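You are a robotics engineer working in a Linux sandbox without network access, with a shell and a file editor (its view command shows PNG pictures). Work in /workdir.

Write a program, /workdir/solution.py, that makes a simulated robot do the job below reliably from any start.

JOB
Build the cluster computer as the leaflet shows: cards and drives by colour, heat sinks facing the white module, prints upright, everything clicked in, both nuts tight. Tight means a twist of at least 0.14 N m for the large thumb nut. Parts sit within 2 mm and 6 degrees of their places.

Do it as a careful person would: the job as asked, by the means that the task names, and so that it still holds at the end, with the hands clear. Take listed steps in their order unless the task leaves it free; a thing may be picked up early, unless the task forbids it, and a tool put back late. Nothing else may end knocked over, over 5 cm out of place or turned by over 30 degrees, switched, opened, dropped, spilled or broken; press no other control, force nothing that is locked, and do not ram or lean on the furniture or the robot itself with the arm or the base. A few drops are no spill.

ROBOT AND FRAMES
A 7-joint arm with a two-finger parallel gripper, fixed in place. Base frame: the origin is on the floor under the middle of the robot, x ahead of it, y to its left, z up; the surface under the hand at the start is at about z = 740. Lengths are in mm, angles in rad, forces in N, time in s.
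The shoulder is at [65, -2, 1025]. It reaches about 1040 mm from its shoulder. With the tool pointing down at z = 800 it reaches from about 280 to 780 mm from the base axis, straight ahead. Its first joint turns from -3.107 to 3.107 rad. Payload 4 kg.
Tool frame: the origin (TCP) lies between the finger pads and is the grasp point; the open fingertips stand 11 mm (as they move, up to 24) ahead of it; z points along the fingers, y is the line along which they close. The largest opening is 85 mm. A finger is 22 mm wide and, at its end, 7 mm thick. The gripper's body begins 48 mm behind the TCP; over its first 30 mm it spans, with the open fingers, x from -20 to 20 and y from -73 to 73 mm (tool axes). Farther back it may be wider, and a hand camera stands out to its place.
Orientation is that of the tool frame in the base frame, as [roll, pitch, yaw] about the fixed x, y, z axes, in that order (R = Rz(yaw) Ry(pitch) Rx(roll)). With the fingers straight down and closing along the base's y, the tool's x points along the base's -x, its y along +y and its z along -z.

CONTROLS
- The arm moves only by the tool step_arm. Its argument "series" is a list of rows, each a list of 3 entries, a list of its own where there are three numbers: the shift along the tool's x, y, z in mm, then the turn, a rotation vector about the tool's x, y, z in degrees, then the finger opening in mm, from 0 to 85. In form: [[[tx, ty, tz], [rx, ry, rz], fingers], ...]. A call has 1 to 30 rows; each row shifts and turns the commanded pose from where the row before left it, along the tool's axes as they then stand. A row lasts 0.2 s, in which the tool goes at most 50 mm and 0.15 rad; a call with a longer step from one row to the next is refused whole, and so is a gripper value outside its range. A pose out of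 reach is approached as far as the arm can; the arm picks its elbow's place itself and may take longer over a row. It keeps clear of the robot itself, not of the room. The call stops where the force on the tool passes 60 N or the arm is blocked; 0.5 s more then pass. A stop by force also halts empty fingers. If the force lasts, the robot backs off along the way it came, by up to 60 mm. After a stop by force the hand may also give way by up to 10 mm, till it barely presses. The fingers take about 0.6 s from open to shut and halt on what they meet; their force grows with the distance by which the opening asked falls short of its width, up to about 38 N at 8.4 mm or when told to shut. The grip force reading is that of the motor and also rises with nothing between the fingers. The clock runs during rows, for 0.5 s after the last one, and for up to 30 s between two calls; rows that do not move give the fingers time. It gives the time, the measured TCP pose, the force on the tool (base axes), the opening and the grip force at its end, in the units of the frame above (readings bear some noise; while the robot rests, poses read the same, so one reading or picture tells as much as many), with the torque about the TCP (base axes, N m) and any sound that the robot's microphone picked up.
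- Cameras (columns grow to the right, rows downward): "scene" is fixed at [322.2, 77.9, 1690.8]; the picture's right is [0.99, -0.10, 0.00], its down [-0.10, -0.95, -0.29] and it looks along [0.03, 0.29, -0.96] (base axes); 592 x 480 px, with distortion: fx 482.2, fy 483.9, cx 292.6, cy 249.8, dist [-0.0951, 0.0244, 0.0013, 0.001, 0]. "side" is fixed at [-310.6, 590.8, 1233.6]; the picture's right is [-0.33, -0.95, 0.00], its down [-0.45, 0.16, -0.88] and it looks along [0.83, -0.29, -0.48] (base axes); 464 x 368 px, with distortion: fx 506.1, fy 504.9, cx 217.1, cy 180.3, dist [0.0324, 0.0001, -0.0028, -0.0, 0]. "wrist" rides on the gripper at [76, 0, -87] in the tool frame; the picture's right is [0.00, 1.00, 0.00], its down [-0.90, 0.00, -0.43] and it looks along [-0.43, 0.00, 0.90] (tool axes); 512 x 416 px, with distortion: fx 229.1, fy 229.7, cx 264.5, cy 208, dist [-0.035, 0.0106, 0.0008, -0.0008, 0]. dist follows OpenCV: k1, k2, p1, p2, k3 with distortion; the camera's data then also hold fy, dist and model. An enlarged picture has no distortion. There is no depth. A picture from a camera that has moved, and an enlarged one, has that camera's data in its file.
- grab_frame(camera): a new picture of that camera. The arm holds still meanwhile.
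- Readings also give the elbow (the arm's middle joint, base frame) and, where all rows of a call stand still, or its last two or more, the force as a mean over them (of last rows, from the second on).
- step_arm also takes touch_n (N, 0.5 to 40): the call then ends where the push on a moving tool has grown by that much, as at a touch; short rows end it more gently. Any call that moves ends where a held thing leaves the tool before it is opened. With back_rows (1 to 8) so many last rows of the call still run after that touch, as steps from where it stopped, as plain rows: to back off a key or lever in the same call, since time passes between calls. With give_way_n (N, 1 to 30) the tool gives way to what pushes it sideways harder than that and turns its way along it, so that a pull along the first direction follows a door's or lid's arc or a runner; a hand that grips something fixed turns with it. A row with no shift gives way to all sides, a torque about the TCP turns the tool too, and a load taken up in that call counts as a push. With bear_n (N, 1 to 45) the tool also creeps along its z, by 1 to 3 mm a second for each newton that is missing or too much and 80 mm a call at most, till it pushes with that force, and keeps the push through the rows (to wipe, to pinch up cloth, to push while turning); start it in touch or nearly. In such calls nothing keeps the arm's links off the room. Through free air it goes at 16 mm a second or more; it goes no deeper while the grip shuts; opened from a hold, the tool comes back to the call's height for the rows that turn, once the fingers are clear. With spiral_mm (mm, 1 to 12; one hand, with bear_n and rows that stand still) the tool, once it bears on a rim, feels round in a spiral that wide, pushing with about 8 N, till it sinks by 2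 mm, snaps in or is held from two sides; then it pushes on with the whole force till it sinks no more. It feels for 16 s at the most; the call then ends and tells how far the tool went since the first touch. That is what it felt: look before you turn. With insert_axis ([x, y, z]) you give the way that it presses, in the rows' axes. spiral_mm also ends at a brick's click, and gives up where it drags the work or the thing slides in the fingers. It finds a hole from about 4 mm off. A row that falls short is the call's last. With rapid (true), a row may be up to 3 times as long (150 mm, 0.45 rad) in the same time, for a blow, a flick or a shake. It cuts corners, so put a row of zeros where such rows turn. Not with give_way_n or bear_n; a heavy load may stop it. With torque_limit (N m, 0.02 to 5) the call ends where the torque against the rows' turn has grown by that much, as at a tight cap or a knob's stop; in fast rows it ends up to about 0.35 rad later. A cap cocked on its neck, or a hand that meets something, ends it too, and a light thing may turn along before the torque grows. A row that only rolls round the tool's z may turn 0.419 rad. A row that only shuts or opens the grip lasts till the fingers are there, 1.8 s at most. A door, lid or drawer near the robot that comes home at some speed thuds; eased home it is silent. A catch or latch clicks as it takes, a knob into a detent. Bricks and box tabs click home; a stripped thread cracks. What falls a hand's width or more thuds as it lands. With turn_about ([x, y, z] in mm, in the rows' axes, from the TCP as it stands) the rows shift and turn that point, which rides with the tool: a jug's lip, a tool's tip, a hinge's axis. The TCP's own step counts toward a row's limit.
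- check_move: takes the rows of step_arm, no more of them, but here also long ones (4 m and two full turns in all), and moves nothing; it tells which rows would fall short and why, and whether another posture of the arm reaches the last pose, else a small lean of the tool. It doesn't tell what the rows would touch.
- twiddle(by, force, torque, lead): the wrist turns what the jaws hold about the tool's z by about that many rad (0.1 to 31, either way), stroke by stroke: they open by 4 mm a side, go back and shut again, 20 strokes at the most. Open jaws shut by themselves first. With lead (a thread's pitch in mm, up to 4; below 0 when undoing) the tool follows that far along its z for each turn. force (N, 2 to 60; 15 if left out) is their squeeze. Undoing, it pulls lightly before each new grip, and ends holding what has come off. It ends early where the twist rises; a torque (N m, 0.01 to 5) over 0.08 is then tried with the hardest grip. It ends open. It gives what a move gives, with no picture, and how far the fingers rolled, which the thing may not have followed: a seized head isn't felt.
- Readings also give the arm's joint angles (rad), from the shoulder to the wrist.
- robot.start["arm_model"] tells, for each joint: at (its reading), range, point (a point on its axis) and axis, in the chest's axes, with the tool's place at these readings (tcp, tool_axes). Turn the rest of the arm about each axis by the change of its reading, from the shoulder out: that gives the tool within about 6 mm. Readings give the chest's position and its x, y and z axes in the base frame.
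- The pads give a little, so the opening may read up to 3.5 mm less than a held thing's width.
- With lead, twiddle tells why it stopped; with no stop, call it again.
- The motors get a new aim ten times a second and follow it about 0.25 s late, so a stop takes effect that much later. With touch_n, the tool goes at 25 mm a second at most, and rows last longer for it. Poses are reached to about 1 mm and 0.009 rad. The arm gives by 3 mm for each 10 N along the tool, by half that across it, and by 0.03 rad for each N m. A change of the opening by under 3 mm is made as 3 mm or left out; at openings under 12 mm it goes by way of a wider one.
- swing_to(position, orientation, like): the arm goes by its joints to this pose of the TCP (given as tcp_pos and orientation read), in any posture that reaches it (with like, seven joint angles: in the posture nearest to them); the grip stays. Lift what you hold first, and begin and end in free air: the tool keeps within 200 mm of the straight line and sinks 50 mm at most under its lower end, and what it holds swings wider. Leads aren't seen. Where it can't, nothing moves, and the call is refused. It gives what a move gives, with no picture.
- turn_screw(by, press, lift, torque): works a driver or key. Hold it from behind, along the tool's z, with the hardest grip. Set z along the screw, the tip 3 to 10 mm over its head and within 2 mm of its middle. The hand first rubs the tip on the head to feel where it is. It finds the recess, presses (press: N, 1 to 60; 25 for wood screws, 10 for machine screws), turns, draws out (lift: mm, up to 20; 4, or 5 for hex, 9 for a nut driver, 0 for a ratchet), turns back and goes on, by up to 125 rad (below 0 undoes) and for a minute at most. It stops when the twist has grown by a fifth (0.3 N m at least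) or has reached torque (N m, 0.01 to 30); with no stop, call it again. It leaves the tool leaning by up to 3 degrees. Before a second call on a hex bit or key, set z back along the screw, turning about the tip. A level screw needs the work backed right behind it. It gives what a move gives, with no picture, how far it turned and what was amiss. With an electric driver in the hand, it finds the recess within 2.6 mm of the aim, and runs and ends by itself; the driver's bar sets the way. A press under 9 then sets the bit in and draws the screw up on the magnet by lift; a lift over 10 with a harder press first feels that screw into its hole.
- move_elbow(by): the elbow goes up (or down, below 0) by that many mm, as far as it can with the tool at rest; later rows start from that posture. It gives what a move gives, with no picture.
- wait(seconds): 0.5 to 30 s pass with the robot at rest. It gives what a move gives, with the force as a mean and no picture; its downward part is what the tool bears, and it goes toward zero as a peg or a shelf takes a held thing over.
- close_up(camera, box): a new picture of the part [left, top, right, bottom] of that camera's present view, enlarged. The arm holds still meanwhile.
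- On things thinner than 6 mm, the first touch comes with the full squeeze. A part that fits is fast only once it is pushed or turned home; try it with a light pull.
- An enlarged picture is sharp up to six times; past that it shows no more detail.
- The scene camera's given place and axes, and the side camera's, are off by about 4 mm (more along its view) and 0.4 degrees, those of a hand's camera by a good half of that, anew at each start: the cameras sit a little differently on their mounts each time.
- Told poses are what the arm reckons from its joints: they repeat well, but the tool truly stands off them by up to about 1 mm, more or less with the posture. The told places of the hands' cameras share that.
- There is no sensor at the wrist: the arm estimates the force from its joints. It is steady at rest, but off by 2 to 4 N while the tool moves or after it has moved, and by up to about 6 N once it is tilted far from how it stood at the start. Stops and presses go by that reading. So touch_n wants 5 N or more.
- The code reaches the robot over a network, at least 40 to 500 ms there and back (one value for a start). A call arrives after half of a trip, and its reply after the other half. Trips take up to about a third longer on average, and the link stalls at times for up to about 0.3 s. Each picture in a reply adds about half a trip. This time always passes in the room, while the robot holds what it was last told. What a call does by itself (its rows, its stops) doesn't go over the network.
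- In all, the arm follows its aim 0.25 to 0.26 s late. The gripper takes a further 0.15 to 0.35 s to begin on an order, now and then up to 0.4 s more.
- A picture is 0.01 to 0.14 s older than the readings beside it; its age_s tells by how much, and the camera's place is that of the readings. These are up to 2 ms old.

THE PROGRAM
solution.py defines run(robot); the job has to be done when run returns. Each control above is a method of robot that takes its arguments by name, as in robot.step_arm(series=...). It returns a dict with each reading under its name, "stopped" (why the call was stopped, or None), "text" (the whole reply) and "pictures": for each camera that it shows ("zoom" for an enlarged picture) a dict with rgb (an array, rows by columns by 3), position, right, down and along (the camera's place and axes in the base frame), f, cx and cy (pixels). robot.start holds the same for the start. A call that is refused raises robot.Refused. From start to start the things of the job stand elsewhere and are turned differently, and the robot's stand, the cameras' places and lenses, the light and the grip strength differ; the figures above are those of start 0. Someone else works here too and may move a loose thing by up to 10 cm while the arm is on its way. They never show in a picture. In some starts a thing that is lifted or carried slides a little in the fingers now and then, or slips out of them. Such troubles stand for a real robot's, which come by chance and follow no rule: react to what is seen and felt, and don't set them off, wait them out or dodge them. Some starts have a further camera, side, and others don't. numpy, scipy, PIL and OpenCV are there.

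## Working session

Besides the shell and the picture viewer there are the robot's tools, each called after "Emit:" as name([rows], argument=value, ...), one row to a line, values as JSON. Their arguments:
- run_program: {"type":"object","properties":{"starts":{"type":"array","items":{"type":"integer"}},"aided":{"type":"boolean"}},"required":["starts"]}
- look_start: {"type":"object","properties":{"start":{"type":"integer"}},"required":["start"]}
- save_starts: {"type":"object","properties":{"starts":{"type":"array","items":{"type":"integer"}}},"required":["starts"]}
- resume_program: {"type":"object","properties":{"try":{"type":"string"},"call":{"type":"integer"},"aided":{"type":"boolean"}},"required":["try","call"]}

Start 0 reads:
clock: 0.0
tcp_pos: [188.2, 419.6, 1025.1]
orientation: [3.141, 0.0, -3.141]
force: [0.0, 0.0, 0.0]
wrist_torque: [0.0, 0.0, 0.0]
finger_gap: 85.2
grasp_force: 0.1
joint angles: [1.271, 0.332, -0.002, 1.524, 0.0, 1.286, 1.871]
elbow: [106.1, 129.1, 1422.9]
chest position: [0.0, 0.1, 1024.9]
chest axes: [[1.0, 0.0, 0.0], [0.0, 1.0, 0.0], [0.0, 0.0, 1.0]]
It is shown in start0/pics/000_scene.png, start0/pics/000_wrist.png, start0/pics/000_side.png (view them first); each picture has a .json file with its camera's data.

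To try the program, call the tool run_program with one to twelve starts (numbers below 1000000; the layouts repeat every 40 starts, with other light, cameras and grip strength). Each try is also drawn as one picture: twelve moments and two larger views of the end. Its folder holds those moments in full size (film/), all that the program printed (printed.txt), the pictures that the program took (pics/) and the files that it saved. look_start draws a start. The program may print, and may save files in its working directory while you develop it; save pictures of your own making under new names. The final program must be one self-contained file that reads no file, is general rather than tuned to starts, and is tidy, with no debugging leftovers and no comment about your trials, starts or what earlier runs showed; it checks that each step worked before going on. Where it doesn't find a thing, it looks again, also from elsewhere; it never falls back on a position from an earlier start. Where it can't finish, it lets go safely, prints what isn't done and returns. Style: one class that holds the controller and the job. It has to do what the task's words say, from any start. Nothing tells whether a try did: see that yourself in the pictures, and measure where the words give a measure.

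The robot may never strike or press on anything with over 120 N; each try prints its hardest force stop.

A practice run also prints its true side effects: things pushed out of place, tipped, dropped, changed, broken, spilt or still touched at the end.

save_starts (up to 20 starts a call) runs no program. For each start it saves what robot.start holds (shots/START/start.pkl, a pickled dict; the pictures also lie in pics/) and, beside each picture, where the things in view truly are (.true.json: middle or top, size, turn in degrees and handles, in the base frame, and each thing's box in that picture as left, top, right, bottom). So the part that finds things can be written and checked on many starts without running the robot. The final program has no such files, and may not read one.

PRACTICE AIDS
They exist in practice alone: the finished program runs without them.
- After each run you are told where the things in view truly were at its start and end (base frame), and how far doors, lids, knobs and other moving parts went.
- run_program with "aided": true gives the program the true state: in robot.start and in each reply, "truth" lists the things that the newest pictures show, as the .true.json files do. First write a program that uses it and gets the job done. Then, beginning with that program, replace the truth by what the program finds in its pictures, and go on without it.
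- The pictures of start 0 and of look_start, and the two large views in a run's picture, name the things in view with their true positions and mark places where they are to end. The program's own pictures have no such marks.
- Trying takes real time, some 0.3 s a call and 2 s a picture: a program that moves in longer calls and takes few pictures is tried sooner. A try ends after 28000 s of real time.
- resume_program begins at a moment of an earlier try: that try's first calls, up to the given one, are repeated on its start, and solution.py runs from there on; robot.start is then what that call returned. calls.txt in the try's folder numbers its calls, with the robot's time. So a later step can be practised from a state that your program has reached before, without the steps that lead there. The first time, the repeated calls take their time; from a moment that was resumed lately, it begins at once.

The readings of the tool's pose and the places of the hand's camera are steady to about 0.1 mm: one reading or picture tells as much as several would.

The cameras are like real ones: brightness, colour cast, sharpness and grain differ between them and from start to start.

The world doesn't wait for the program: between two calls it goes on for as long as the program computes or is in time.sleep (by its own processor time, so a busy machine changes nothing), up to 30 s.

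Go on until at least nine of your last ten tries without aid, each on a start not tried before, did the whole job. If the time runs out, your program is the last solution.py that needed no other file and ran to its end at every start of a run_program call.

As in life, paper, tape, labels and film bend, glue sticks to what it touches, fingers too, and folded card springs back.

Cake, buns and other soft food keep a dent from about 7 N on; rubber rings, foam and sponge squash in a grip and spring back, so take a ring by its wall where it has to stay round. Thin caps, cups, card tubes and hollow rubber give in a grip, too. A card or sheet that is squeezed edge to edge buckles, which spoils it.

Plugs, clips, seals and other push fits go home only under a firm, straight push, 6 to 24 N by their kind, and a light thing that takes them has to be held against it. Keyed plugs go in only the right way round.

```bash
cd /workdir; ls -laR . | head -50; nproc; free -g; python3 -c "import cv2, scipy, numpy; print(cv2.__version__, scipy.__version__, numpy.__version__)"; python3 --version
```

```text
.:
total 16
drwxr-xr-x  4 agent agent 4096 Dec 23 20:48 .
drwxr-xr-x 22 root  root  4096 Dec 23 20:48 ..
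drwxr-xr-x  2 agent agent 4096 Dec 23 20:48 pics
drwxr-xr-x  3 agent agent 4096 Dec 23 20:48 start0

./pics:
total 8
drwxr-xr-x 2 agent agent 4096 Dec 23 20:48 .
drwxr-xr-x 4 agent agent 4096 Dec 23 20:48 ..

./start0:
total 12
drwxr-xr-x 3 agent agent 4096 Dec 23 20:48 .
drwxr-xr-x 4 agent agent 4096 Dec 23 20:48 ..
drwxr-xr-x 2 agent agent 4096 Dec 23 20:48 pics

./start0/pics:
total 1104
drwxr-xr-x 2 agent agent   4096 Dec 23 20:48 .
drwxr-xr-x 3 agent agent   4096 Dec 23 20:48 ..
-rw-r--r-- 1 agent agent    272 Jan  1  1970 000_scene.json
-rw-r--r-- 1 agent agent 482618 Jan  1  1970 000_scene.png
-rw-r--r-- 1 agent agent    273 Jan  1  1970 000_side.json
-rw-r--r-- 1 agent agent 317278 Jan  1  1970 000_side.png
-rw-r--r-- 1 agent agent    266 Jan  1  1970 000_wrist.json
-rw-r--r-- 1 agent agent 306555 Jan  1  1970 000_wrist.png
2
               total        used        free      shared  buff/cache   available
Mem:               3           0           3           0           0           3
Swap:              0           0           0
4.12.0 1.16.1 2.3.5
Python 3.13.15
```

View /workdir/start0/pics/000_scene.png

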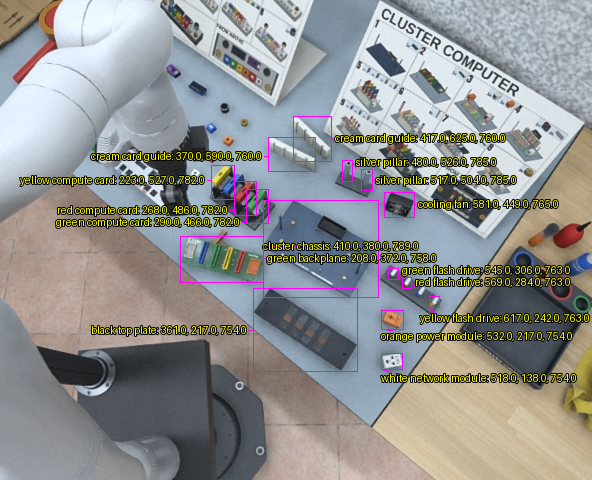

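View /workdir/start0/pics/000_wrist.png

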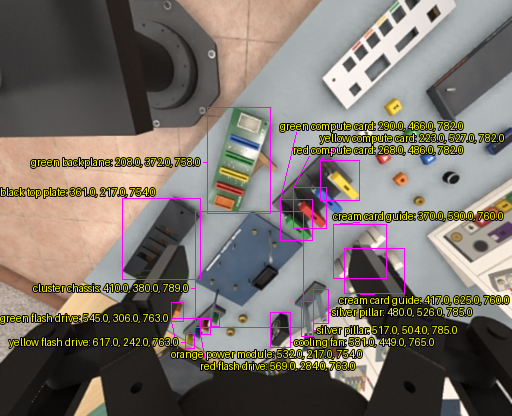

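View /workdir/start0/pics/000_side.png

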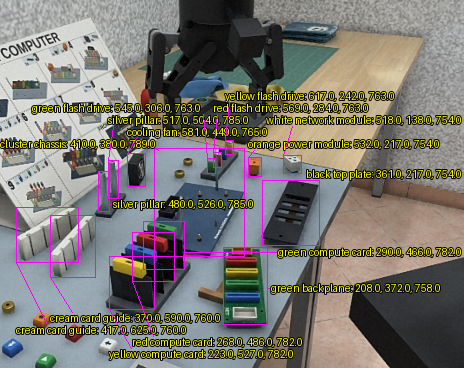

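Emit:
save_starts(starts=[0,1,2,3,4,5,6,7,8,9,10,11,12,13,14,15,16,17,18,19])

```text
shots/0: start.pkl, pics/000_scene.true.json, pics/000_wrist.true.json, pics/000_side.true.json
shots/1: start.pkl, pics/000_scene.true.json, pics/000_wrist.true.json, pics/000_side.true.json
shots/2: start.pkl, pics/000_scene.true.json, pics/000_wrist.true.json, pics/000_side.true.json
shots/3: start.pkl, pics/000_scene.true.json, pics/000_wrist.true.json, pics/000_side.true.json
shots/4: start.pkl, pics/000_scene.true.json, pics/000_wrist.true.json, pics/000_side.true.json
shots/5: start.pkl, pics/000_scene.true.json, pics/000_wrist.true.json, pics/000_side.true.json
shots/6: start.pkl, pics/000_scene.true.json, pics/000_wrist.true.json, pics/000_side.true.json
shots/7: start.pkl, pics/000_scene.true.json, pics/000_wrist.true.json, pics/000_side.true.json
shots/8: start.pkl, pics/000_scene.true.json, pics/000_wrist.true.json, pics/000_side.true.json
shots/9: start.pkl, pics/000_scene.true.json, pics/000_wrist.true.json, pics/000_side.true.json
shots/10: start.pkl, pics/000_scene.true.json, pics/000_wrist.true.json, pics/000_side.true.json
shots/11: start.pkl, pics/000_scene.true.json, pics/000_wrist.true.json, pics/000_side.true.json
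shots/12: start.pkl, pics/000_scene.true.json, pics/000_wrist.true.json, pics/000_side.true.json
shots/13: start.pkl, pics/000_scene.true.json, pics/000_wrist.true.json, pics/000_side.true.json
shots/14: start.pkl, pics/000_scene.true.json, pics/000_wrist.true.json, pics/000_side.true.json
shots/15: start.pkl, pics/000_scene.true.json, pics/000_wrist.true.json, pics/000_side.true.json
shots/16: start.pkl, pics/000_scene.true.json, pics/000_wrist.true.json, pics/000_side.true.json
shots/17: start.pkl, pics/000_scene.true.json, pics/000_wrist.true.json, pics/000_side.true.json
shots/18: start.pkl, pics/000_scene.true.json, pics/000_wrist.true.json, pics/000_side.true.json
shots/19: start.pkl, pics/000_scene.true.json, pics/000_wrist.true.json, pics/000_side.true.json
```

```bash
cd /workdir; cat start0/pics/*.json; ls shots shots/0 shots/0/*; cat shots/0/pics/*scene.true.json
```

```text
{"position": [322.2, 77.9, 1690.8], "right": [0.9946, -0.1041, 0.0], "down": [-0.0994, -0.9504, -0.2948], "along": [0.0307, 0.2932, -0.9555], "f": 482.2, "cx": 292.6, "cy": 249.8, "fy": 483.9, "dist": [-0.0951, 0.0244, 0.0013, 0.001, 0], "model": "radial", "age_s": 0.027}{"position": [-310.6, 590.8, 1233.6], "right": [-0.3258, -0.9454, 0.0], "down": [-0.4544, 0.1566, -0.8769], "along": [0.8291, -0.2857, -0.4806], "f": 506.1, "cx": 217.1, "cy": 180.3, "fy": 504.9, "dist": [0.0324, 0.0001, -0.0028, -0.0, 0], "model": "radial", "age_s": 0.04}{"position": [112.6, 420.3, 1113.1], "right": [0.0, 1.0, 0.0002], "down": [0.903, -0.0001, 0.4298], "along": [0.4298, 0.0002, -0.903], "f": 229.1, "cx": 264.5, "cy": 208.0, "fy": 229.7, "dist": [-0.035, 0.0106, 0.0008, -0.0008, 0], "model": "radial", "age_s": 0.041}shots/0/start.pkl

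shots:
0
1
10
11
12
13
14
15
16
17
18
19
2
3
4
5
6
7
8
9

shots/0:
pics
start.pkl

shots/0/pics:
000_scene.json
000_scene.png
000_scene.true.json
000_side.json
000_side.png
000_side.true.json
000_wrist.json
000_wrist.png
000_wrist.true.json
{"time_s": 0.0, "things": [{"name": "cluster chassis", "centre": [410.0, 380.0, 789.0], "size": [204.0, 120.0, 98.0], "yaw": -37.0, "tilt": 0, "foot_top_z": [740.0, 838.0], "box": [263, 200, 378, 297]}, {"name": "cream card guide", "centre": [370.0, 590.0, 760.0], "size": [108.0, 12.0, 41.0], "yaw": -34.0, "tilt": 0, "foot_top_z": [740.0, 781.0], "box": [268, 137, 315, 171]}, {"name": "cream card guide", "centre": [417.0, 625.0, 760.0], "size": [108.0, 12.0, 41.0], "yaw": -53.0, "tilt": 0, "foot_top_z": [740.0, 781.0], "box": [293, 116, 331, 161]}, {"name": "cooling fan", "centre": [581.0, 449.0, 765.0], "size": [50.0, 20.0, 50.0], "yaw": 153.0, "tilt": 0, "foot_top_z": [740.0, 790.0], "box": [384, 192, 414, 217]}, {"name": "silver pillar", "centre": [480.0, 526.0, 785.0], "size": [12.0, 12.0, 74.0], "yaw": -31.0, "tilt": 0, "foot_top_z": [748.0, 822.0], "box": [342, 160, 352, 181]}, {"name": "silver pillar", "centre": [517.0, 504.0, 785.0], "size": [12.0, 12.0, 74.0], "yaw": -31.0, "tilt": 0, "foot_top_z": [748.0, 822.0], "box": [361, 169, 372, 190]}, {"name": "black top plate", "centre": [361.0, 217.0, 754.0], "size": [202.0, 58.0, 4.0], "yaw": -39.0, "tilt": 0, "foot_top_z": [752.0, 756.0], "box": [253, 288, 357, 371]}, {"name": "green backplane", "centre": [208.0, 372.0, 758.0], "size": [160.0, 56.0, 13.0], "yaw": 160.0, "tilt": 0, "foot_top_z": [752.0, 765.0], "box": [180, 236, 263, 282]}, {"name": "orange power module", "centre": [532.0, 217.0, 754.0], "size": [22.0, 34.0, 28.0], "yaw": 60.0, "tilt": 0, "foot_top_z": [740.0, 768.0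], "box": [381, 310, 403, 329]}, {"name": "white network module", "centre": [518.0, 138.0, 754.0], "size": [22.0, 34.0, 28.0], "yaw": 94.0, "tilt": 0, "foot_top_z": [740.0, 768.0], "box": [381, 353, 402, 369]}, {"name": "red compute card", "centre": [268.0, 486.0, 782.0], "size": [16.0, 64.0, 76.0], "yaw": -42.0, "tilt": 0, "foot_top_z": [744.0, 820.0], "box": [234, 181, 256, 215]}, {"name": "red flash drive", "centre": [569.0, 284.0, 763.0], "size": [8.0, 17.0, 35.0], "yaw": -42.0, "tilt": 0, "foot_top_z": [745.0, 780.0], "box": [402, 277, 411, 288]}, {"name": "yellow compute card", "centre": [223.0, 527.0, 782.0], "size": [16.0, 64.0, 76.0], "yaw": -42.0, "tilt": 0, "foot_top_z": [744.0, 820.0], "box": [211, 165, 234, 199]}, {"name": "yellow flash drive", "centre": [617.0, 242.0, 763.0], "size": [8.0, 17.0, 35.0], "yaw": -42.0, "tilt": 0, "foot_top_z": [745.0, 780.0], "box": [429, 296, 439, 307]}, {"name": "green compute card", "centre": [290.0, 466.0, 782.0], "size": [16.0, 64.0, 76.0], "yaw": -42.0, "tilt": 0, "foot_top_z": [744.0, 820.0], "box": [246, 189, 268, 223]}, {"name": "green flash drive", "centre": [545.0, 306.0, 763.0], "size": [8.0, 17.0, 35.0], "yaw": -42.0, "tilt": 0, "foot_top_z": [745.0, 780.0], "box": [388, 268, 398, 279]}]}
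```

Emit:
save_starts(starts=[20,21,22,23,24,25,26,27,28,29,30,31,32,33,34,35,36,37,38,39])

```text
shots/20: start.pkl, pics/000_scene.true.json, pics/000_wrist.true.json, pics/000_side.true.json
shots/21: start.pkl, pics/000_scene.true.json, pics/000_wrist.true.json, pics/000_side.true.json
shots/22: start.pkl, pics/000_scene.true.json, pics/000_wrist.true.json, pics/000_side.true.json
shots/23: start.pkl, pics/000_scene.true.json, pics/000_wrist.true.json, pics/000_side.true.json
shots/24: start.pkl, pics/000_scene.true.json, pics/000_wrist.true.json, pics/000_side.true.json
shots/25: start.pkl, pics/000_scene.true.json, pics/000_wrist.true.json, pics/000_side.true.json
shots/26: start.pkl, pics/000_scene.true.json, pics/000_wrist.true.json, pics/000_side.true.json
shots/27: start.pkl, pics/000_scene.true.json, pics/000_wrist.true.json, pics/000_side.true.json
shots/28: start.pkl, pics/000_scene.true.json, pics/000_wrist.true.json, pics/000_side.true.json
shots/29: start.pkl, pics/000_scene.true.json, pics/000_wrist.true.json, pics/000_side.true.json
shots/30: start.pkl, pics/000_scene.true.json, pics/000_wrist.true.json, pics/000_side.true.json
shots/31: start.pkl, pics/000_scene.true.json, pics/000_wrist.true.json, pics/000_side.true.json
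shots/32: start.pkl, pics/000_scene.true.json, pics/000_wrist.true.json, pics/000_side.true.json
shots/33: start.pkl, pics/000_scene.true.json, pics/000_wrist.true.json, pics/000_side.true.json
shots/34: start.pkl, pics/000_scene.true.json, pics/000_wrist.true.json, pics/000_side.true.json
shots/35: start.pkl, pics/000_scene.true.json, pics/000_wrist.true.json, pics/000_side.true.json
shots/36: start.pkl, pics/000_scene.true.json, pics/000_wrist.true.json, pics/000_side.true.json
shots/37: start.pkl, pics/000_scene.true.json, pics/000_wrist.true.json, pics/000_side.true.json
shots/38: start.pkl, pics/000_scene.true.json, pics/000_wrist.true.json, pics/000_side.true.json
shots/39: start.pkl, pics/000_scene.true.json, pics/000_wrist.true.json, pics/000_side.true.json
```

```bash
cd /workdir; python3 -c "
import pickle,json
d=pickle.load(open('shots/0/start.pkl','rb'))
for k,v in d.items():
    if k=='pictures':
        for c,p in v.items(): print(c,{a:(b if a!='rgb' else b.shape) for a,b in p.items()})
    else: print(k,':',v)
"
for c in wrist side; do python3 -c "
import json
for t in json.load(open('shots/0/pics/000_$c.true.json'))['things']: print(t)
"; done
```

```text
stopped : None
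text : clock: 0.0
tcp_pos: [188.2, 419.6, 1025.1]
orientation: [3.141, 0.0, -3.141]
force: [0.0, 0.0, 0.0]
wrist_torque: [0.0, 0.0, 0.0]
finger_gap: 85.2
grasp_force: 0.1
joint angles: [1.271, 0.332, -0.002, 1.524, 0.0, 1.286, 1.871]
elbow: [106.1, 129.1, 1422.9]
chest position: [0.0, 0.1, 1024.9]
chest axes: [[1.0, 0.0, 0.0], [0.0, 1.0, 0.0], [0.0, 0.0, 1.0]]
clock : 0.0
tcp_pos : [188.2, 419.6, 1025.1]
orientation : [3.141, 0.0, -3.141]
force : [0.0, 0.0, 0.0]
wrist_torque : [0.0, 0.0, 0.0]
finger_gap : 85.2
grasp_force : 0.1
joint angles : [1.271, 0.332, -0.002, 1.524, 0.0, 1.286, 1.871]
elbow : [106.1, 129.1, 1422.9]
chest position : [0.0, 0.1, 1024.9]
chest axes : [[1.0, 0.0, 0.0], [0.0, 1.0, 0.0], [0.0, 0.0, 1.0]]
scene {'position': array([ 322.2,   77.9, 1690.8]), 'right': array([ 0.9946, -0.1041,  0.    ]), 'down': array([-0.0994, -0.9504, -0.2948]), 'along': array([ 0.0307,  0.2932, -0.9555]), 'f': 482.2, 'cx': 292.6, 'cy': 249.8, 'fy': 483.9, 'dist': array([-0.0951,  0.0244,  0.0013,  0.001 ,  0.    ]), 'model': 'radial', 'age_s': 0.027, 'rgb': (480, 592, 3)}
wrist {'position': array([ 112.6,  420.3, 1113.1]), 'right': array([0.e+00, 1.e+00, 2.e-04]), 'down': array([ 9.030e-01, -1.000e-04,  4.298e-01]), 'along': array([ 4.298e-01,  2.000e-04, -9.030e-01]), 'f': 229.1, 'cx': 264.5, 'cy': 208.0, 'fy': 229.7, 'dist': array([-0.035 ,  0.0106,  0.0008, -0.0008,  0.    ]), 'model': 'radial', 'age_s': 0.041, 'rgb': (416, 512, 3)}
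side {'position': array([-310.6,  590.8, 1233.6]), 'right': array([-0.3258, -0.9454,  0.    ]), 'down': array([-0.4544,  0.1566, -0.8769]), 'along': array([ 0.8291, -0.2857, -0.4806]), 'f': 506.1, 'cx': 217.1, 'cy': 180.3, 'fy': 504.9, 'dist': array([ 0.0324,  0.0001, -0.0028, -0.    ,  0.    ]), 'model': 'radial', 'age_s': 0.04, 'rgb': (368, 464, 3)}
arm_model : {'at': [1.2699, 0.33109, -0.0014, 1.52332, 0.00035, 1.28666, 1.87047], 'range': [[-3.05433, 3.05433], [-2.19911, 2.19911], [-3.05433, 3.05433], [0.03491, 2.53073], [-3.05433, 3.05433], [-2.04204, 2.04204], [-3.05433, 3.05433]], 'point': [[60.0, 0.0, -128.4], [65.1, -1.6, 0.0], [91.5, 61.8, 199.0], [105.7, 129.0, 397.9], [158.6, 322.1, 339.6], [188.4, 419.4, 309.9], [188.2, 419.5, 142.5]], 'axis': [[0.0, 0.0, 1.0], [-0.9551, 0.2963, 0.0], [-0.0963, -0.3105, -0.9457], [-0.9555, 0.295, 0.0005], [-0.2831, -0.9174, 0.2799], [-0.9555, 0.2949, 0.0002], [0.0, -0.0005, 1.0]], 'slides': [False, False, False, False, False, False, False], 'tcp': [188.2, 419.6, 0.4], 'tool_axes': [[-1.0, -0.0003, 0.0], [-0.0003, 1.0, 0.0005], [0.0, 0.0005, -1.0]]}
{'name': 'cluster chassis', 'centre': [410.0, 380.0, 789.0], 'size': [204.0, 120.0, 98.0], 'yaw': -37.0, 'tilt': 0, 'foot_top_z': [740.0, 838.0], 'box': [195, 211, 303, 327]}
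{'name': 'cream card guide', 'centre': [370.0, 590.0, 760.0], 'size': [108.0, 12.0, 41.0], 'yaw': -34.0, 'tilt': 0, 'foot_top_z': [740.0, 781.0], 'box': [333, 224, 386, 278]}
{'name': 'cream card guide', 'centre': [417.0, 625.0, 760.0], 'size': [108.0, 12.0, 41.0], 'yaw': -53.0, 'tilt': 0, 'foot_top_z': [740.0, 781.0], 'box': [344, 248, 404, 293]}
{'name': 'cooling fan', 'centre': [581.0, 449.0, 765.0], 'size': [50.0, 20.0, 50.0], 'yaw': 153.0, 'tilt': 0, 'foot_top_z': [740.0, 790.0], 'box': [270, 312, 290, 347]}
{'name': 'silver pillar', 'centre': [480.0, 526.0, 785.0], 'size': [12.0, 12.0, 74.0], 'yaw': -31.0, 'tilt': 0, 'foot_top_z': [748.0, 822.0], 'box': [313, 289, 328, 323]}
{'name': 'silver pillar', 'centre': [517.0, 504.0, 785.0], 'size': [12.0, 12.0, 74.0], 'yaw': -31.0, 'tilt': 0, 'foot_top_z': [748.0, 822.0], 'box': [301, 301, 313, 336]}
{'name': 'black top plate', 'centre': [361.0, 217.0, 754.0], 'size': [202.0, 58.0, 4.0], 'yaw': -39.0, 'tilt': 0, 'foot_top_z': [752.0, 756.0], 'box': [122, 198, 200, 279]}
{'name': 'green backplane', 'centre': [208.0, 372.0, 758.0], 'size': [160.0, 56.0, 13.0], 'yaw': 160.0, 'tilt': 0, 'foot_top_z': [752.0, 765.0], 'box': [207, 107, 270, 213]}
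{'name': 'orange power module', 'centre': [532.0, 217.0, 754.0], 'size': [22.0, 34.0, 28.0], 'yaw': 60.0, 'tilt': 0, 'foot_top_z': [740.0, 768.0], 'box': [171, 302, 183, 321]}
{'name': 'white network module', 'centre': [518.0, 138.0, 754.0], 'size': [22.0, 34.0, 28.0], 'yaw': 94.0, 'tilt': 0, 'foot_top_z': [740.0, 768.0]}
{'name': 'red compute card', 'centre': [268.0, 486.0, 782.0], 'size': [16.0, 64.0, 76.0], 'yaw': -42.0, 'tilt': 0, 'foot_top_z': [744.0, 820.0], 'box': [293, 187, 326, 228]}
{'name': 'red flash drive', 'centre': [569.0, 284.0, 763.0], 'size': [8.0, 17.0, 35.0], 'yaw': -42.0, 'tilt': 0, 'foot_top_z': [745.0, 780.0], 'box': [200, 319, 210, 334]}
{'name': 'yellow compute card', 'centre': [223.0, 527.0, 782.0], 'size': [16.0, 64.0, 76.0], 'yaw': -42.0, 'tilt': 0, 'foot_top_z': [744.0, 820.0], 'box': [320, 160, 359, 200]}
{'name': 'yellow flash drive', 'centre': [617.0, 242.0, 763.0], 'size': [8.0, 17.0, 35.0], 'yaw': -42.0, 'tilt': 0, 'foot_top_z': [745.0, 780.0], 'box': [185, 333, 194, 348]}
{'name': 'green compute card', 'centre': [290.0, 466.0, 782.0], 'size': [16.0, 64.0, 76.0], 'yaw': -42.0, 'tilt': 0, 'foot_top_z': [744.0, 820.0], 'box': [280, 199, 312, 240]}
{'name': 'green flash drive', 'centre': [545.0, 306.0, 763.0], 'size': [8.0, 17.0, 35.0], 'yaw': -42.0, 'tilt': 0, 'foot_top_z': [745.0, 780.0], 'box': [211, 311, 219, 326]}
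{'name': 'cluster chassis', 'centre': [410.0, 380.0, 789.0], 'size': [204.0, 120.0, 98.0], 'yaw': -37.0, 'tilt': 0, 'foot_top_z': [740.0, 838.0], 'box': [154, 148, 244, 256]}
{'name': 'cream card guide', 'centre': [370.0, 590.0, 760.0], 'size': [108.0, 12.0, 41.0], 'yaw': -34.0, 'tilt': 0, 'foot_top_z': [740.0, 781.0], 'box': [50, 215, 95, 277]}
{'name': 'cream card guide', 'centre': [417.0, 625.0, 760.0], 'size': [108.0, 12.0, 41.0], 'yaw': -53.0, 'tilt': 0, 'foot_top_z': [740.0, 781.0], 'box': [16, 207, 78, 262]}
{'name': 'cooling fan', 'centre': [581.0, 449.0, 765.0], 'size': [50.0, 20.0, 50.0], 'yaw': 153.0, 'tilt': 0, 'foot_top_z': [740.0, 790.0], 'box': [127, 153, 145, 186]}
{'name': 'silver pillar', 'centre': [480.0, 526.0, 785.0], 'size': [12.0, 12.0, 74.0], 'yaw': -31.0, 'tilt': 0, 'foot_top_z': [748.0, 822.0], 'box': [98, 171, 109, 211]}
{'name': 'silver pillar', 'centre': [517.0, 504.0, 785.0], 'size': [12.0, 12.0, 74.0], 'yaw': -31.0, 'tilt': 0, 'foot_top_z': [748.0, 822.0], 'box': [108, 160, 118, 198]}
{'name': 'black top plate', 'centre': [361.0, 217.0, 754.0], 'size': [202.0, 58.0, 4.0], 'yaw': -39.0, 'tilt': 0, 'foot_top_z': [752.0, 756.0], 'box': [262, 180, 319, 245]}
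{'name': 'green backplane', 'centre': [208.0, 372.0, 758.0], 'size': [160.0, 56.0, 13.0], 'yaw': 160.0, 'tilt': 0, 'foot_top_z': [752.0, 765.0], 'box': [223, 247, 267, 324]}
{'name': 'orange power module', 'centre': [532.0, 217.0, 754.0], 'size': [22.0, 34.0, 28.0], 'yaw': 60.0, 'tilt': 0, 'foot_top_z': [740.0, 768.0], 'box': [248, 157, 261, 176]}
{'name': 'white network module', 'centre': [518.0, 138.0, 754.0], 'size': [22.0, 34.0, 28.0], 'yaw': 94.0, 'tilt': 0, 'foot_top_z': [740.0, 768.0], 'box': [283, 155, 301, 173]}
{'name': 'red compute card', 'centre': [268.0, 486.0, 782.0], 'size': [16.0, 64.0, 76.0], 'yaw': -42.0, 'tilt': 0, 'foot_top_z': [744.0, 820.0], 'box': [132, 232, 174, 281]}
{'name': 'red flash drive', 'centre': [569.0, 284.0, 763.0], 'size': [8.0, 17.0, 35.0], 'yaw': -42.0, 'tilt': 0, 'foot_top_z': [745.0, 780.0], 'box': [213, 152, 221, 167]}
{'name': 'yellow compute card', 'centre': [223.0, 527.0, 782.0], 'size': [16.0, 64.0, 76.0], 'yaw': -42.0, 'tilt': 0, 'foot_top_z': [744.0, 820.0], 'box': [109, 256, 154, 309]}
{'name': 'yellow flash drive', 'centre': [617.0, 242.0, 763.0], 'size': [8.0, 17.0, 35.0], 'yaw': -42.0, 'tilt': 0, 'foot_top_z': [745.0, 780.0], 'box': [225, 140, 233, 154]}
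{'name': 'green compute card', 'centre': [290.0, 466.0, 782.0], 'size': [16.0, 64.0, 76.0], 'yaw': -42.0, 'tilt': 0, 'foot_top_z': [744.0, 820.0], 'box': [143, 221, 184, 269]}
{'name': 'green flash drive', 'centre': [545.0, 306.0, 763.0], 'size': [8.0, 17.0, 35.0], 'yaw': -42.0, 'tilt': 0, 'foot_top_z': [745.0, 780.0], 'box': [207, 158, 215, 173]}
```

```bash
cd /workdir; mkdir -p w; cat > w/mont.py <<'E'
import sys,cv2,numpy as np
def mont(files,out,cols=3,scale=1.0,crop=None):
    ims=[]
    for f in files:
        im=cv2.imread(f)
        if crop: im=im[crop[1]:crop[3],crop[0]:crop[2]]
        im=cv2.resize(im,None,fx=scale,fy=scale,interpolation=cv2.INTER_CUBIC if scale>1 else cv2.INTER_AREA)
        cv2.putText(im,f[-28:],(3,12),cv2.FONT_HERSHEY_SIMPLEX,0.4,(0,255,255),1)
        ims.append(im)
    h=max(i.shape[0] for i in ims);w=max(i.shape[1] for i in ims)
    rows=(len(ims)+cols-1)//cols
    M=np.zeros((rows*h,cols*w,3),np.uint8)
    for k,i in enumerate(ims):
        M[k//cols*h:k//cols*h+i.shape[0],k%cols*w:k%cols*w+i.shape[1]]=i
    cv2.imwrite(out,M)
if __name__=='__main__':
    mont(sys.argv[4:],sys.argv[1],int(sys.argv[2]),float(sys.argv[3]))
E
python3 w/mont.py w/m.png 3 1 shots/{0,1,2,3,4,5}/pics/000_scene.png
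cat > solution.py <<'E'
def run(robot):
    print([ (t['name'],t['centre']) for t in robot.start.get('truth',[])] if isinstance(robot.start.get('truth'),list) else robot.start.get('truth'))
    for b in ([330,0,590,260],[340,0,470,130],[420,40,590,200],[330,80,450,190],[400,130,560,260],[250,190,390,310],[170,150,290,290],[370,250,460,380]):
        r=robot.close_up(camera='scene',box=b)
        print(r['text'], {k:v for k,v in r['pictures']['zoom'].items() if k!='rgb'}, r['pictures']['zoom']['rgb'].shape)
    r=robot.close_up(camera='side',box=[0,20,130,240])
E
```

```text
(no output)
```

View /workdir/w/m.png

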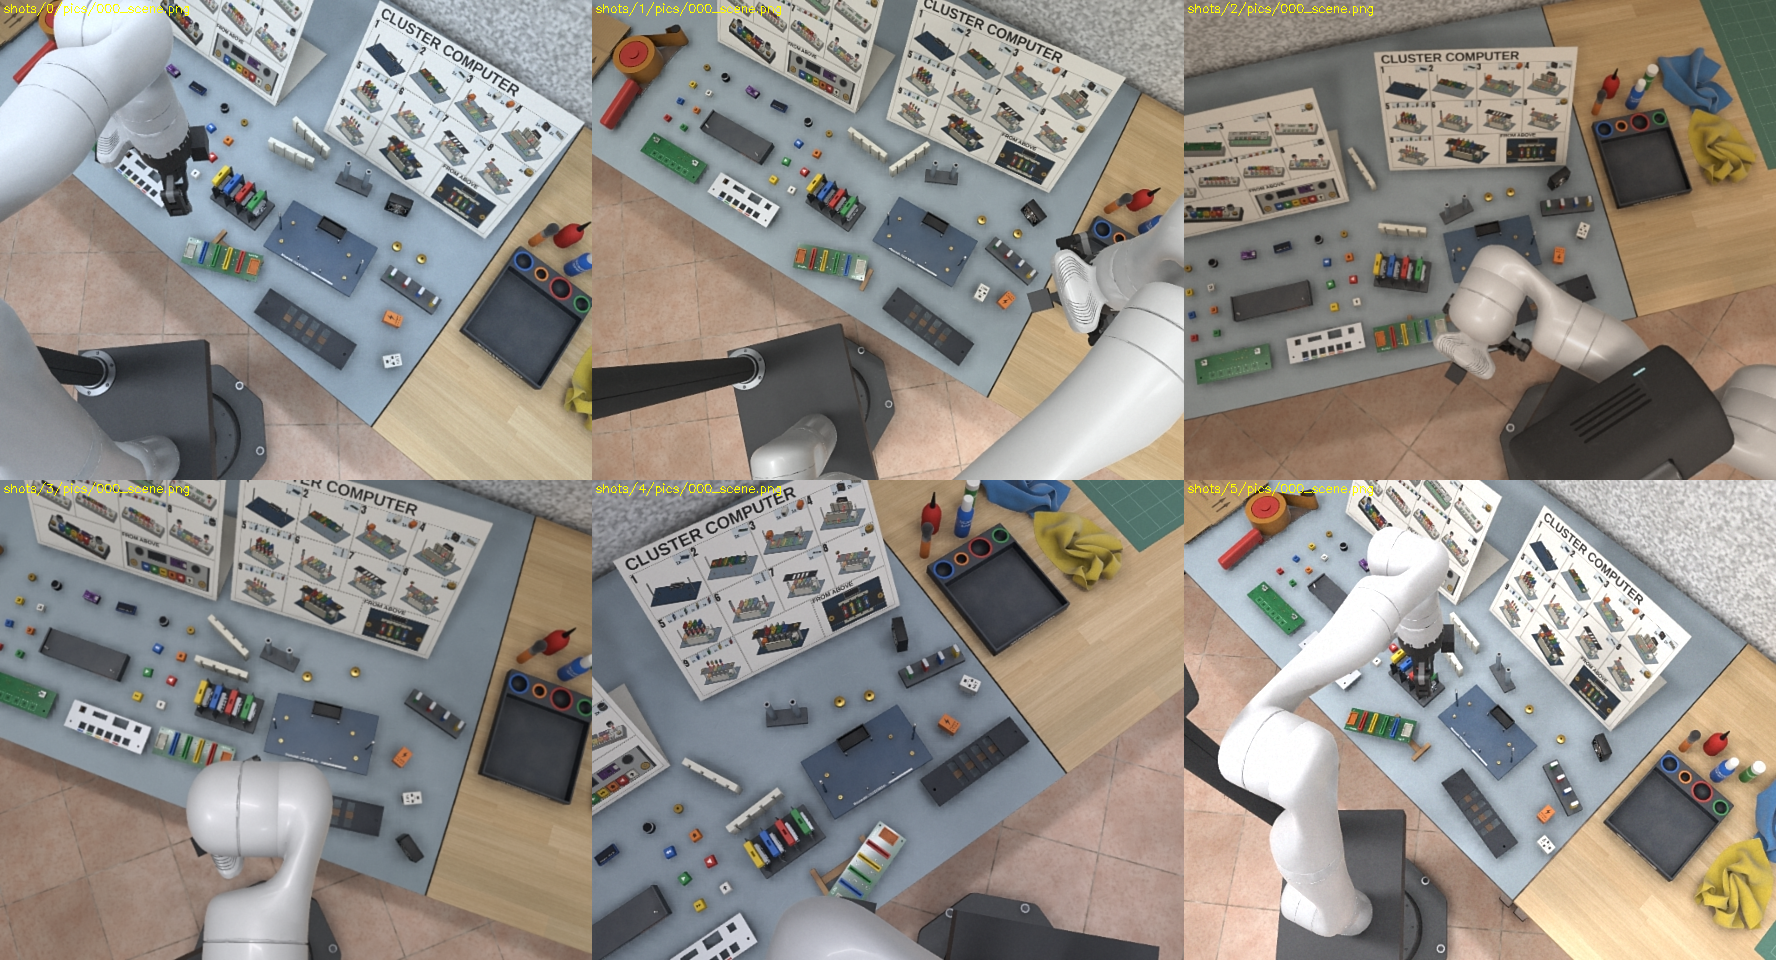

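Emit:
run_program(starts=[0], aided=true)

```text
start 0: the program ran to its end; ended at 1 s after 9 calls; force stops 0; side effects: none; picture: runs/003_start0/film.png
truly, at the start (base frame, mm): cluster chassis middle [410.0, 380.0, 789.0], turned -37.0 degrees; cream card guide middle [370.0, 590.0, 760.0], turned -34.0 degrees; cream card guide middle [417.0, 625.0, 760.0], turned -53.0 degrees; cooling fan middle [581.0, 449.0, 765.0], turned 153.0 degrees; silver pillar middle [480.0, 526.0, 785.0], turned -31.0 degrees; silver pillar middle [517.0, 504.0, 785.0], turned -31.0 degrees; black top plate middle [361.0, 217.0, 754.0], turned -39.0 degrees; green backplane middle [208.0, 372.0, 758.0], turned 160.0 degrees; orange power module middle [532.0, 217.0, 754.0], turned 60.0 degrees; white network module middle [518.0, 138.0, 754.0], turned 94.0 degrees; red compute card middle [268.0, 486.0, 782.0], turned -42.0 degrees; red flash drive middle [569.0, 284.0, 763.0], turned -42.0 degrees; yellow compute card middle [223.0, 527.0, 782.0], turned -42.0 degrees; yellow flash drive middle [617.0, 242.0, 763.0], turned -42.0 degrees; green compute card middle [290.0, 466.0, 782.0], turned -42.0 degrees; green flash drive middle [545.0, 306.0, 763.0], turned -42.0 degrees
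truly, at the end (base frame, mm): cluster chassis middle [410.0, 380.0, 789.0], turned -37.0 degrees; cream card guide middle [370.0, 590.0, 760.0], turned -34.0 degrees; cream card guide middle [417.0, 625.0, 760.0], turned -53.0 degrees; cooling fan middle [581.0, 449.0, 765.0], turned 153.0 degrees; silver pillar middle [480.0, 526.0, 785.0], turned -31.0 degrees; silver pillar middle [517.0, 504.0, 785.0], turned -31.0 degrees; black top plate middle [361.0, 217.0, 754.0], turned -39.0 degrees; green backplane middle [208.0, 372.0, 758.0], turned 160.0 degrees; orange power module middle [532.0, 217.0, 754.0], turned 60.0 degrees; white network module middle [518.0, 138.0, 754.0], turned 94.0 degrees; red compute card middle [268.0, 486.0, 782.0], turned -42.0 degrees; red flash drive middle [569.0, 284.0, 763.0], turned -42.0 degrees; yellow compute card middle [223.0, 527.0, 782.0], turned -42.0 degrees; yellow flash drive middle [617.0, 242.0, 763.0], turned -42.0 degrees; green compute card middle [290.0, 466.0, 782.0], turned -42.0 degrees; green flash drive middle [545.0, 306.0, 763.0], turned -42.0 degrees
('yellow flash drive', [617.0, 242.0, 763.0]), ('green compute card', [290.0, 466.0, 782.0]), ('green flash drive', [545.0, 306.0, 763.0])]
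1.76 times; it has an f, cx and cy of its own {'position': array([ 322.2,   77.9, 1690.8]), 'right': array([ 0.9946, -0.1041,  0.    ]), 'down': array([-0.0994, -0.9504, -0.2948]), 'along': array([ 0.0307,  0.2932, -0.9555]), 'f': 847.7, 'cx': 16.2, 'cy': 464.5, 'age_s': 0.03} (483, 592, 3)
3.48 times; it has an f, cx and cy of its own {'position': array([ 322.2,   77.9, 1690.8]), 'right': array([ 0.9946, -0.1041,  0.    ]), 'down': array([-0.0994, -0.9504, -0.2948]), 'along': array([ 0.0307,  0.2932, -0.9555]), 'f': 1679.6, 'cx': -107.6, 'cy': 901.6, 'age_s': 0.03} (483, 592, 3)
2.83 times; it has an f, cx and cy of its own {'position': array([ 322.2,   77.9, 1690.8]), 'right': array([ 0.9946, -0.1041,  0.    ]), 'down': array([-0.0994, -0.9504, -0.2948]), 'along': array([ 0.0307,  0.2932, -0.9555]), 'f': 1364.8, 'cx': -328.4, 'cy': 624.1, 'age_s': 0.043} (483, 592, 3)
4.26 times; it has an f, cx and cy of its own {'position': array([ 322.2,   77.9, 1690.8]), 'right': array([ 0.9946, -0.1041,  0.    ]), 'down': array([-0.0994, -0.9504, -0.2948]), 'along': array([ 0.0307,  0.2932, -0.9555]), 'f': 2052.6, 'cx': -126.1, 'cy': 736.7, 'age_s': 0.032} (483, 592, 3)
3.51 times; it has an f, cx and cy of its own {'position': array([ 322.2,   77.9, 1690.8]), 'right': array([ 0.9946, -0.1041,  0.    ]), 'down': array([-0.0994, -0.9504, -0.2948]), 'along': array([ 0.0307,  0.2932, -0.9555]), 'f': 1693.6, 'cx': -378.9, 'cy': 440.6, 'age_s': 0.045} (483, 592, 3)
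4.01 times; it has an f, cx and cy of its own {'position': array([ 322.2,   77.9, 1690.8]), 'right': array([ 0.9946, -0.1041,  0.    ]), 'down': array([-0.0994, -0.9504, -0.2948]), 'along': array([ 0.0307,  0.2932, -0.9555]), 'f': 1935.7, 'cx': 185.1, 'cy': 240.6, 'age_s': 0.035} (483, 592, 3)
3.42 times; it has an f, cx and cy of its own {'position': array([ 322.2,   77.9, 1690.8]), 'right': array([ 0.9946, -0.1041,  0.    ]), 'down': array([-0.0994, -0.9504, -0.2948]), 'along': array([ 0.0307,  0.2932, -0.9555]), 'f': 1650.9, 'cx': 512.7, 'cy': 344.5, 'age_s': 0.024} (483, 592, 3)
3.66 times; it has an f, cx and cy of its own {'position': array([ 322.2,   77.9, 1690.8]), 'right': array([ 0.9946, -0.1041,  0.    ]), 'down': array([-0.0994, -0.9504, -0.2948]), 'along': array([ 0.0307,  0.2932, -0.9555]), 'f': 1766.9, 'cx': -158.0, 'cy': -0.4, 'age_s': 0.024} (483, 592, 3)
```

```bash
cd /workdir; ls -R runs/003_start0; cat runs/003_start0/calls.txt; head -c 1500 runs/003_start0/printed.txt; python3 w/mont.py w/m.png 3 1 runs/003_start0/pics/*zoom*.png
```

```text
runs/003_start0:
calls.txt
film
film.png
pics
printed.txt
solution.py

runs/003_start0/film:
00_0s.png
01_0s.png
02_0s.png
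03_0s.png
04_0s.png
05_0s.png
06_1s.png
07_1s.png
08_1s.png
09_1s.png
10_1s.png
11_1s.png

runs/003_start0/pics:
000_scene.json
000_scene.png
000_side.json
000_side.png
000_wrist.json
000_wrist.png
001_zoom.json
001_zoom.png
002_zoom.json
002_zoom.png
003_zoom.json
003_zoom.png
004_zoom.json
004_zoom.png
005_zoom.json
005_zoom.png
006_zoom.json
006_zoom.png
007_zoom.json
007_zoom.png
008_zoom.json
008_zoom.png
009_zoom.json
009_zoom.png
1 0.1 s close_up
2 0.2 s close_up
3 0.2 s close_up
4 0.3 s close_up
5 0.4 s close_up
6 0.5 s close_up
7 0.6 s close_up
8 0.7 s close_up
9 0.8 s close_up
[('cluster chassis', [410.0, 380.0, 789.0]), ('cream card guide', [370.0, 590.0, 760.0]), ('cream card guide', [417.0, 625.0, 760.0]), ('cooling fan', [581.0, 449.0, 765.0]), ('silver pillar', [480.0, 526.0, 785.0]), ('silver pillar', [517.0, 504.0, 785.0]), ('black top plate', [361.0, 217.0, 754.0]), ('green backplane', [208.0, 372.0, 758.0]), ('orange power module', [532.0, 217.0, 754.0]), ('white network module', [518.0, 138.0, 754.0]), ('red compute card', [268.0, 486.0, 782.0]), ('red flash drive', [569.0, 284.0, 763.0]), ('yellow compute card', [223.0, 527.0, 782.0]), ('yellow flash drive', [617.0, 242.0, 763.0]), ('green compute card', [290.0, 466.0, 782.0]), ('green flash drive', [545.0, 306.0, 763.0])]
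1.76 times; it has an f, cx and cy of its own {'position': array([ 322.2,   77.9, 1690.8]), 'right': array([ 0.9946, -0.1041,  0.    ]), 'down': array([-0.0994, -0.9504, -0.2948]), 'along': array([ 0.0307,  0.2932, -0.9555]), 'f': 847.7, 'cx': 16.2, 'cy': 464.5, 'age_s': 0.03} (483, 592, 3)
3.48 times; it has an f, cx and cy of its own {'position': array([ 322.2,   77.9, 1690.8]), 'right': array([ 0.9946, -0.1041,  0.    ]), 'down': array([-0.0994, -0.9504, -0.2948]), 'along': array([ 0.0307,  0.2932, -0.9555]), 'f': 1679.6, 'cx': -107.6, 'cy': 901.6, 'age_s': 0.03} (483, 592, 3)
2.83 times; it has an f, cx and cy of its own {'position': array([ 322.2,   77.9, 1690.8]), 'right': array([ 0.9946, -0.1041,  0.    ]), 'down': array([-0.0994, -0.9504, -0.2948]), 'along': ar
```

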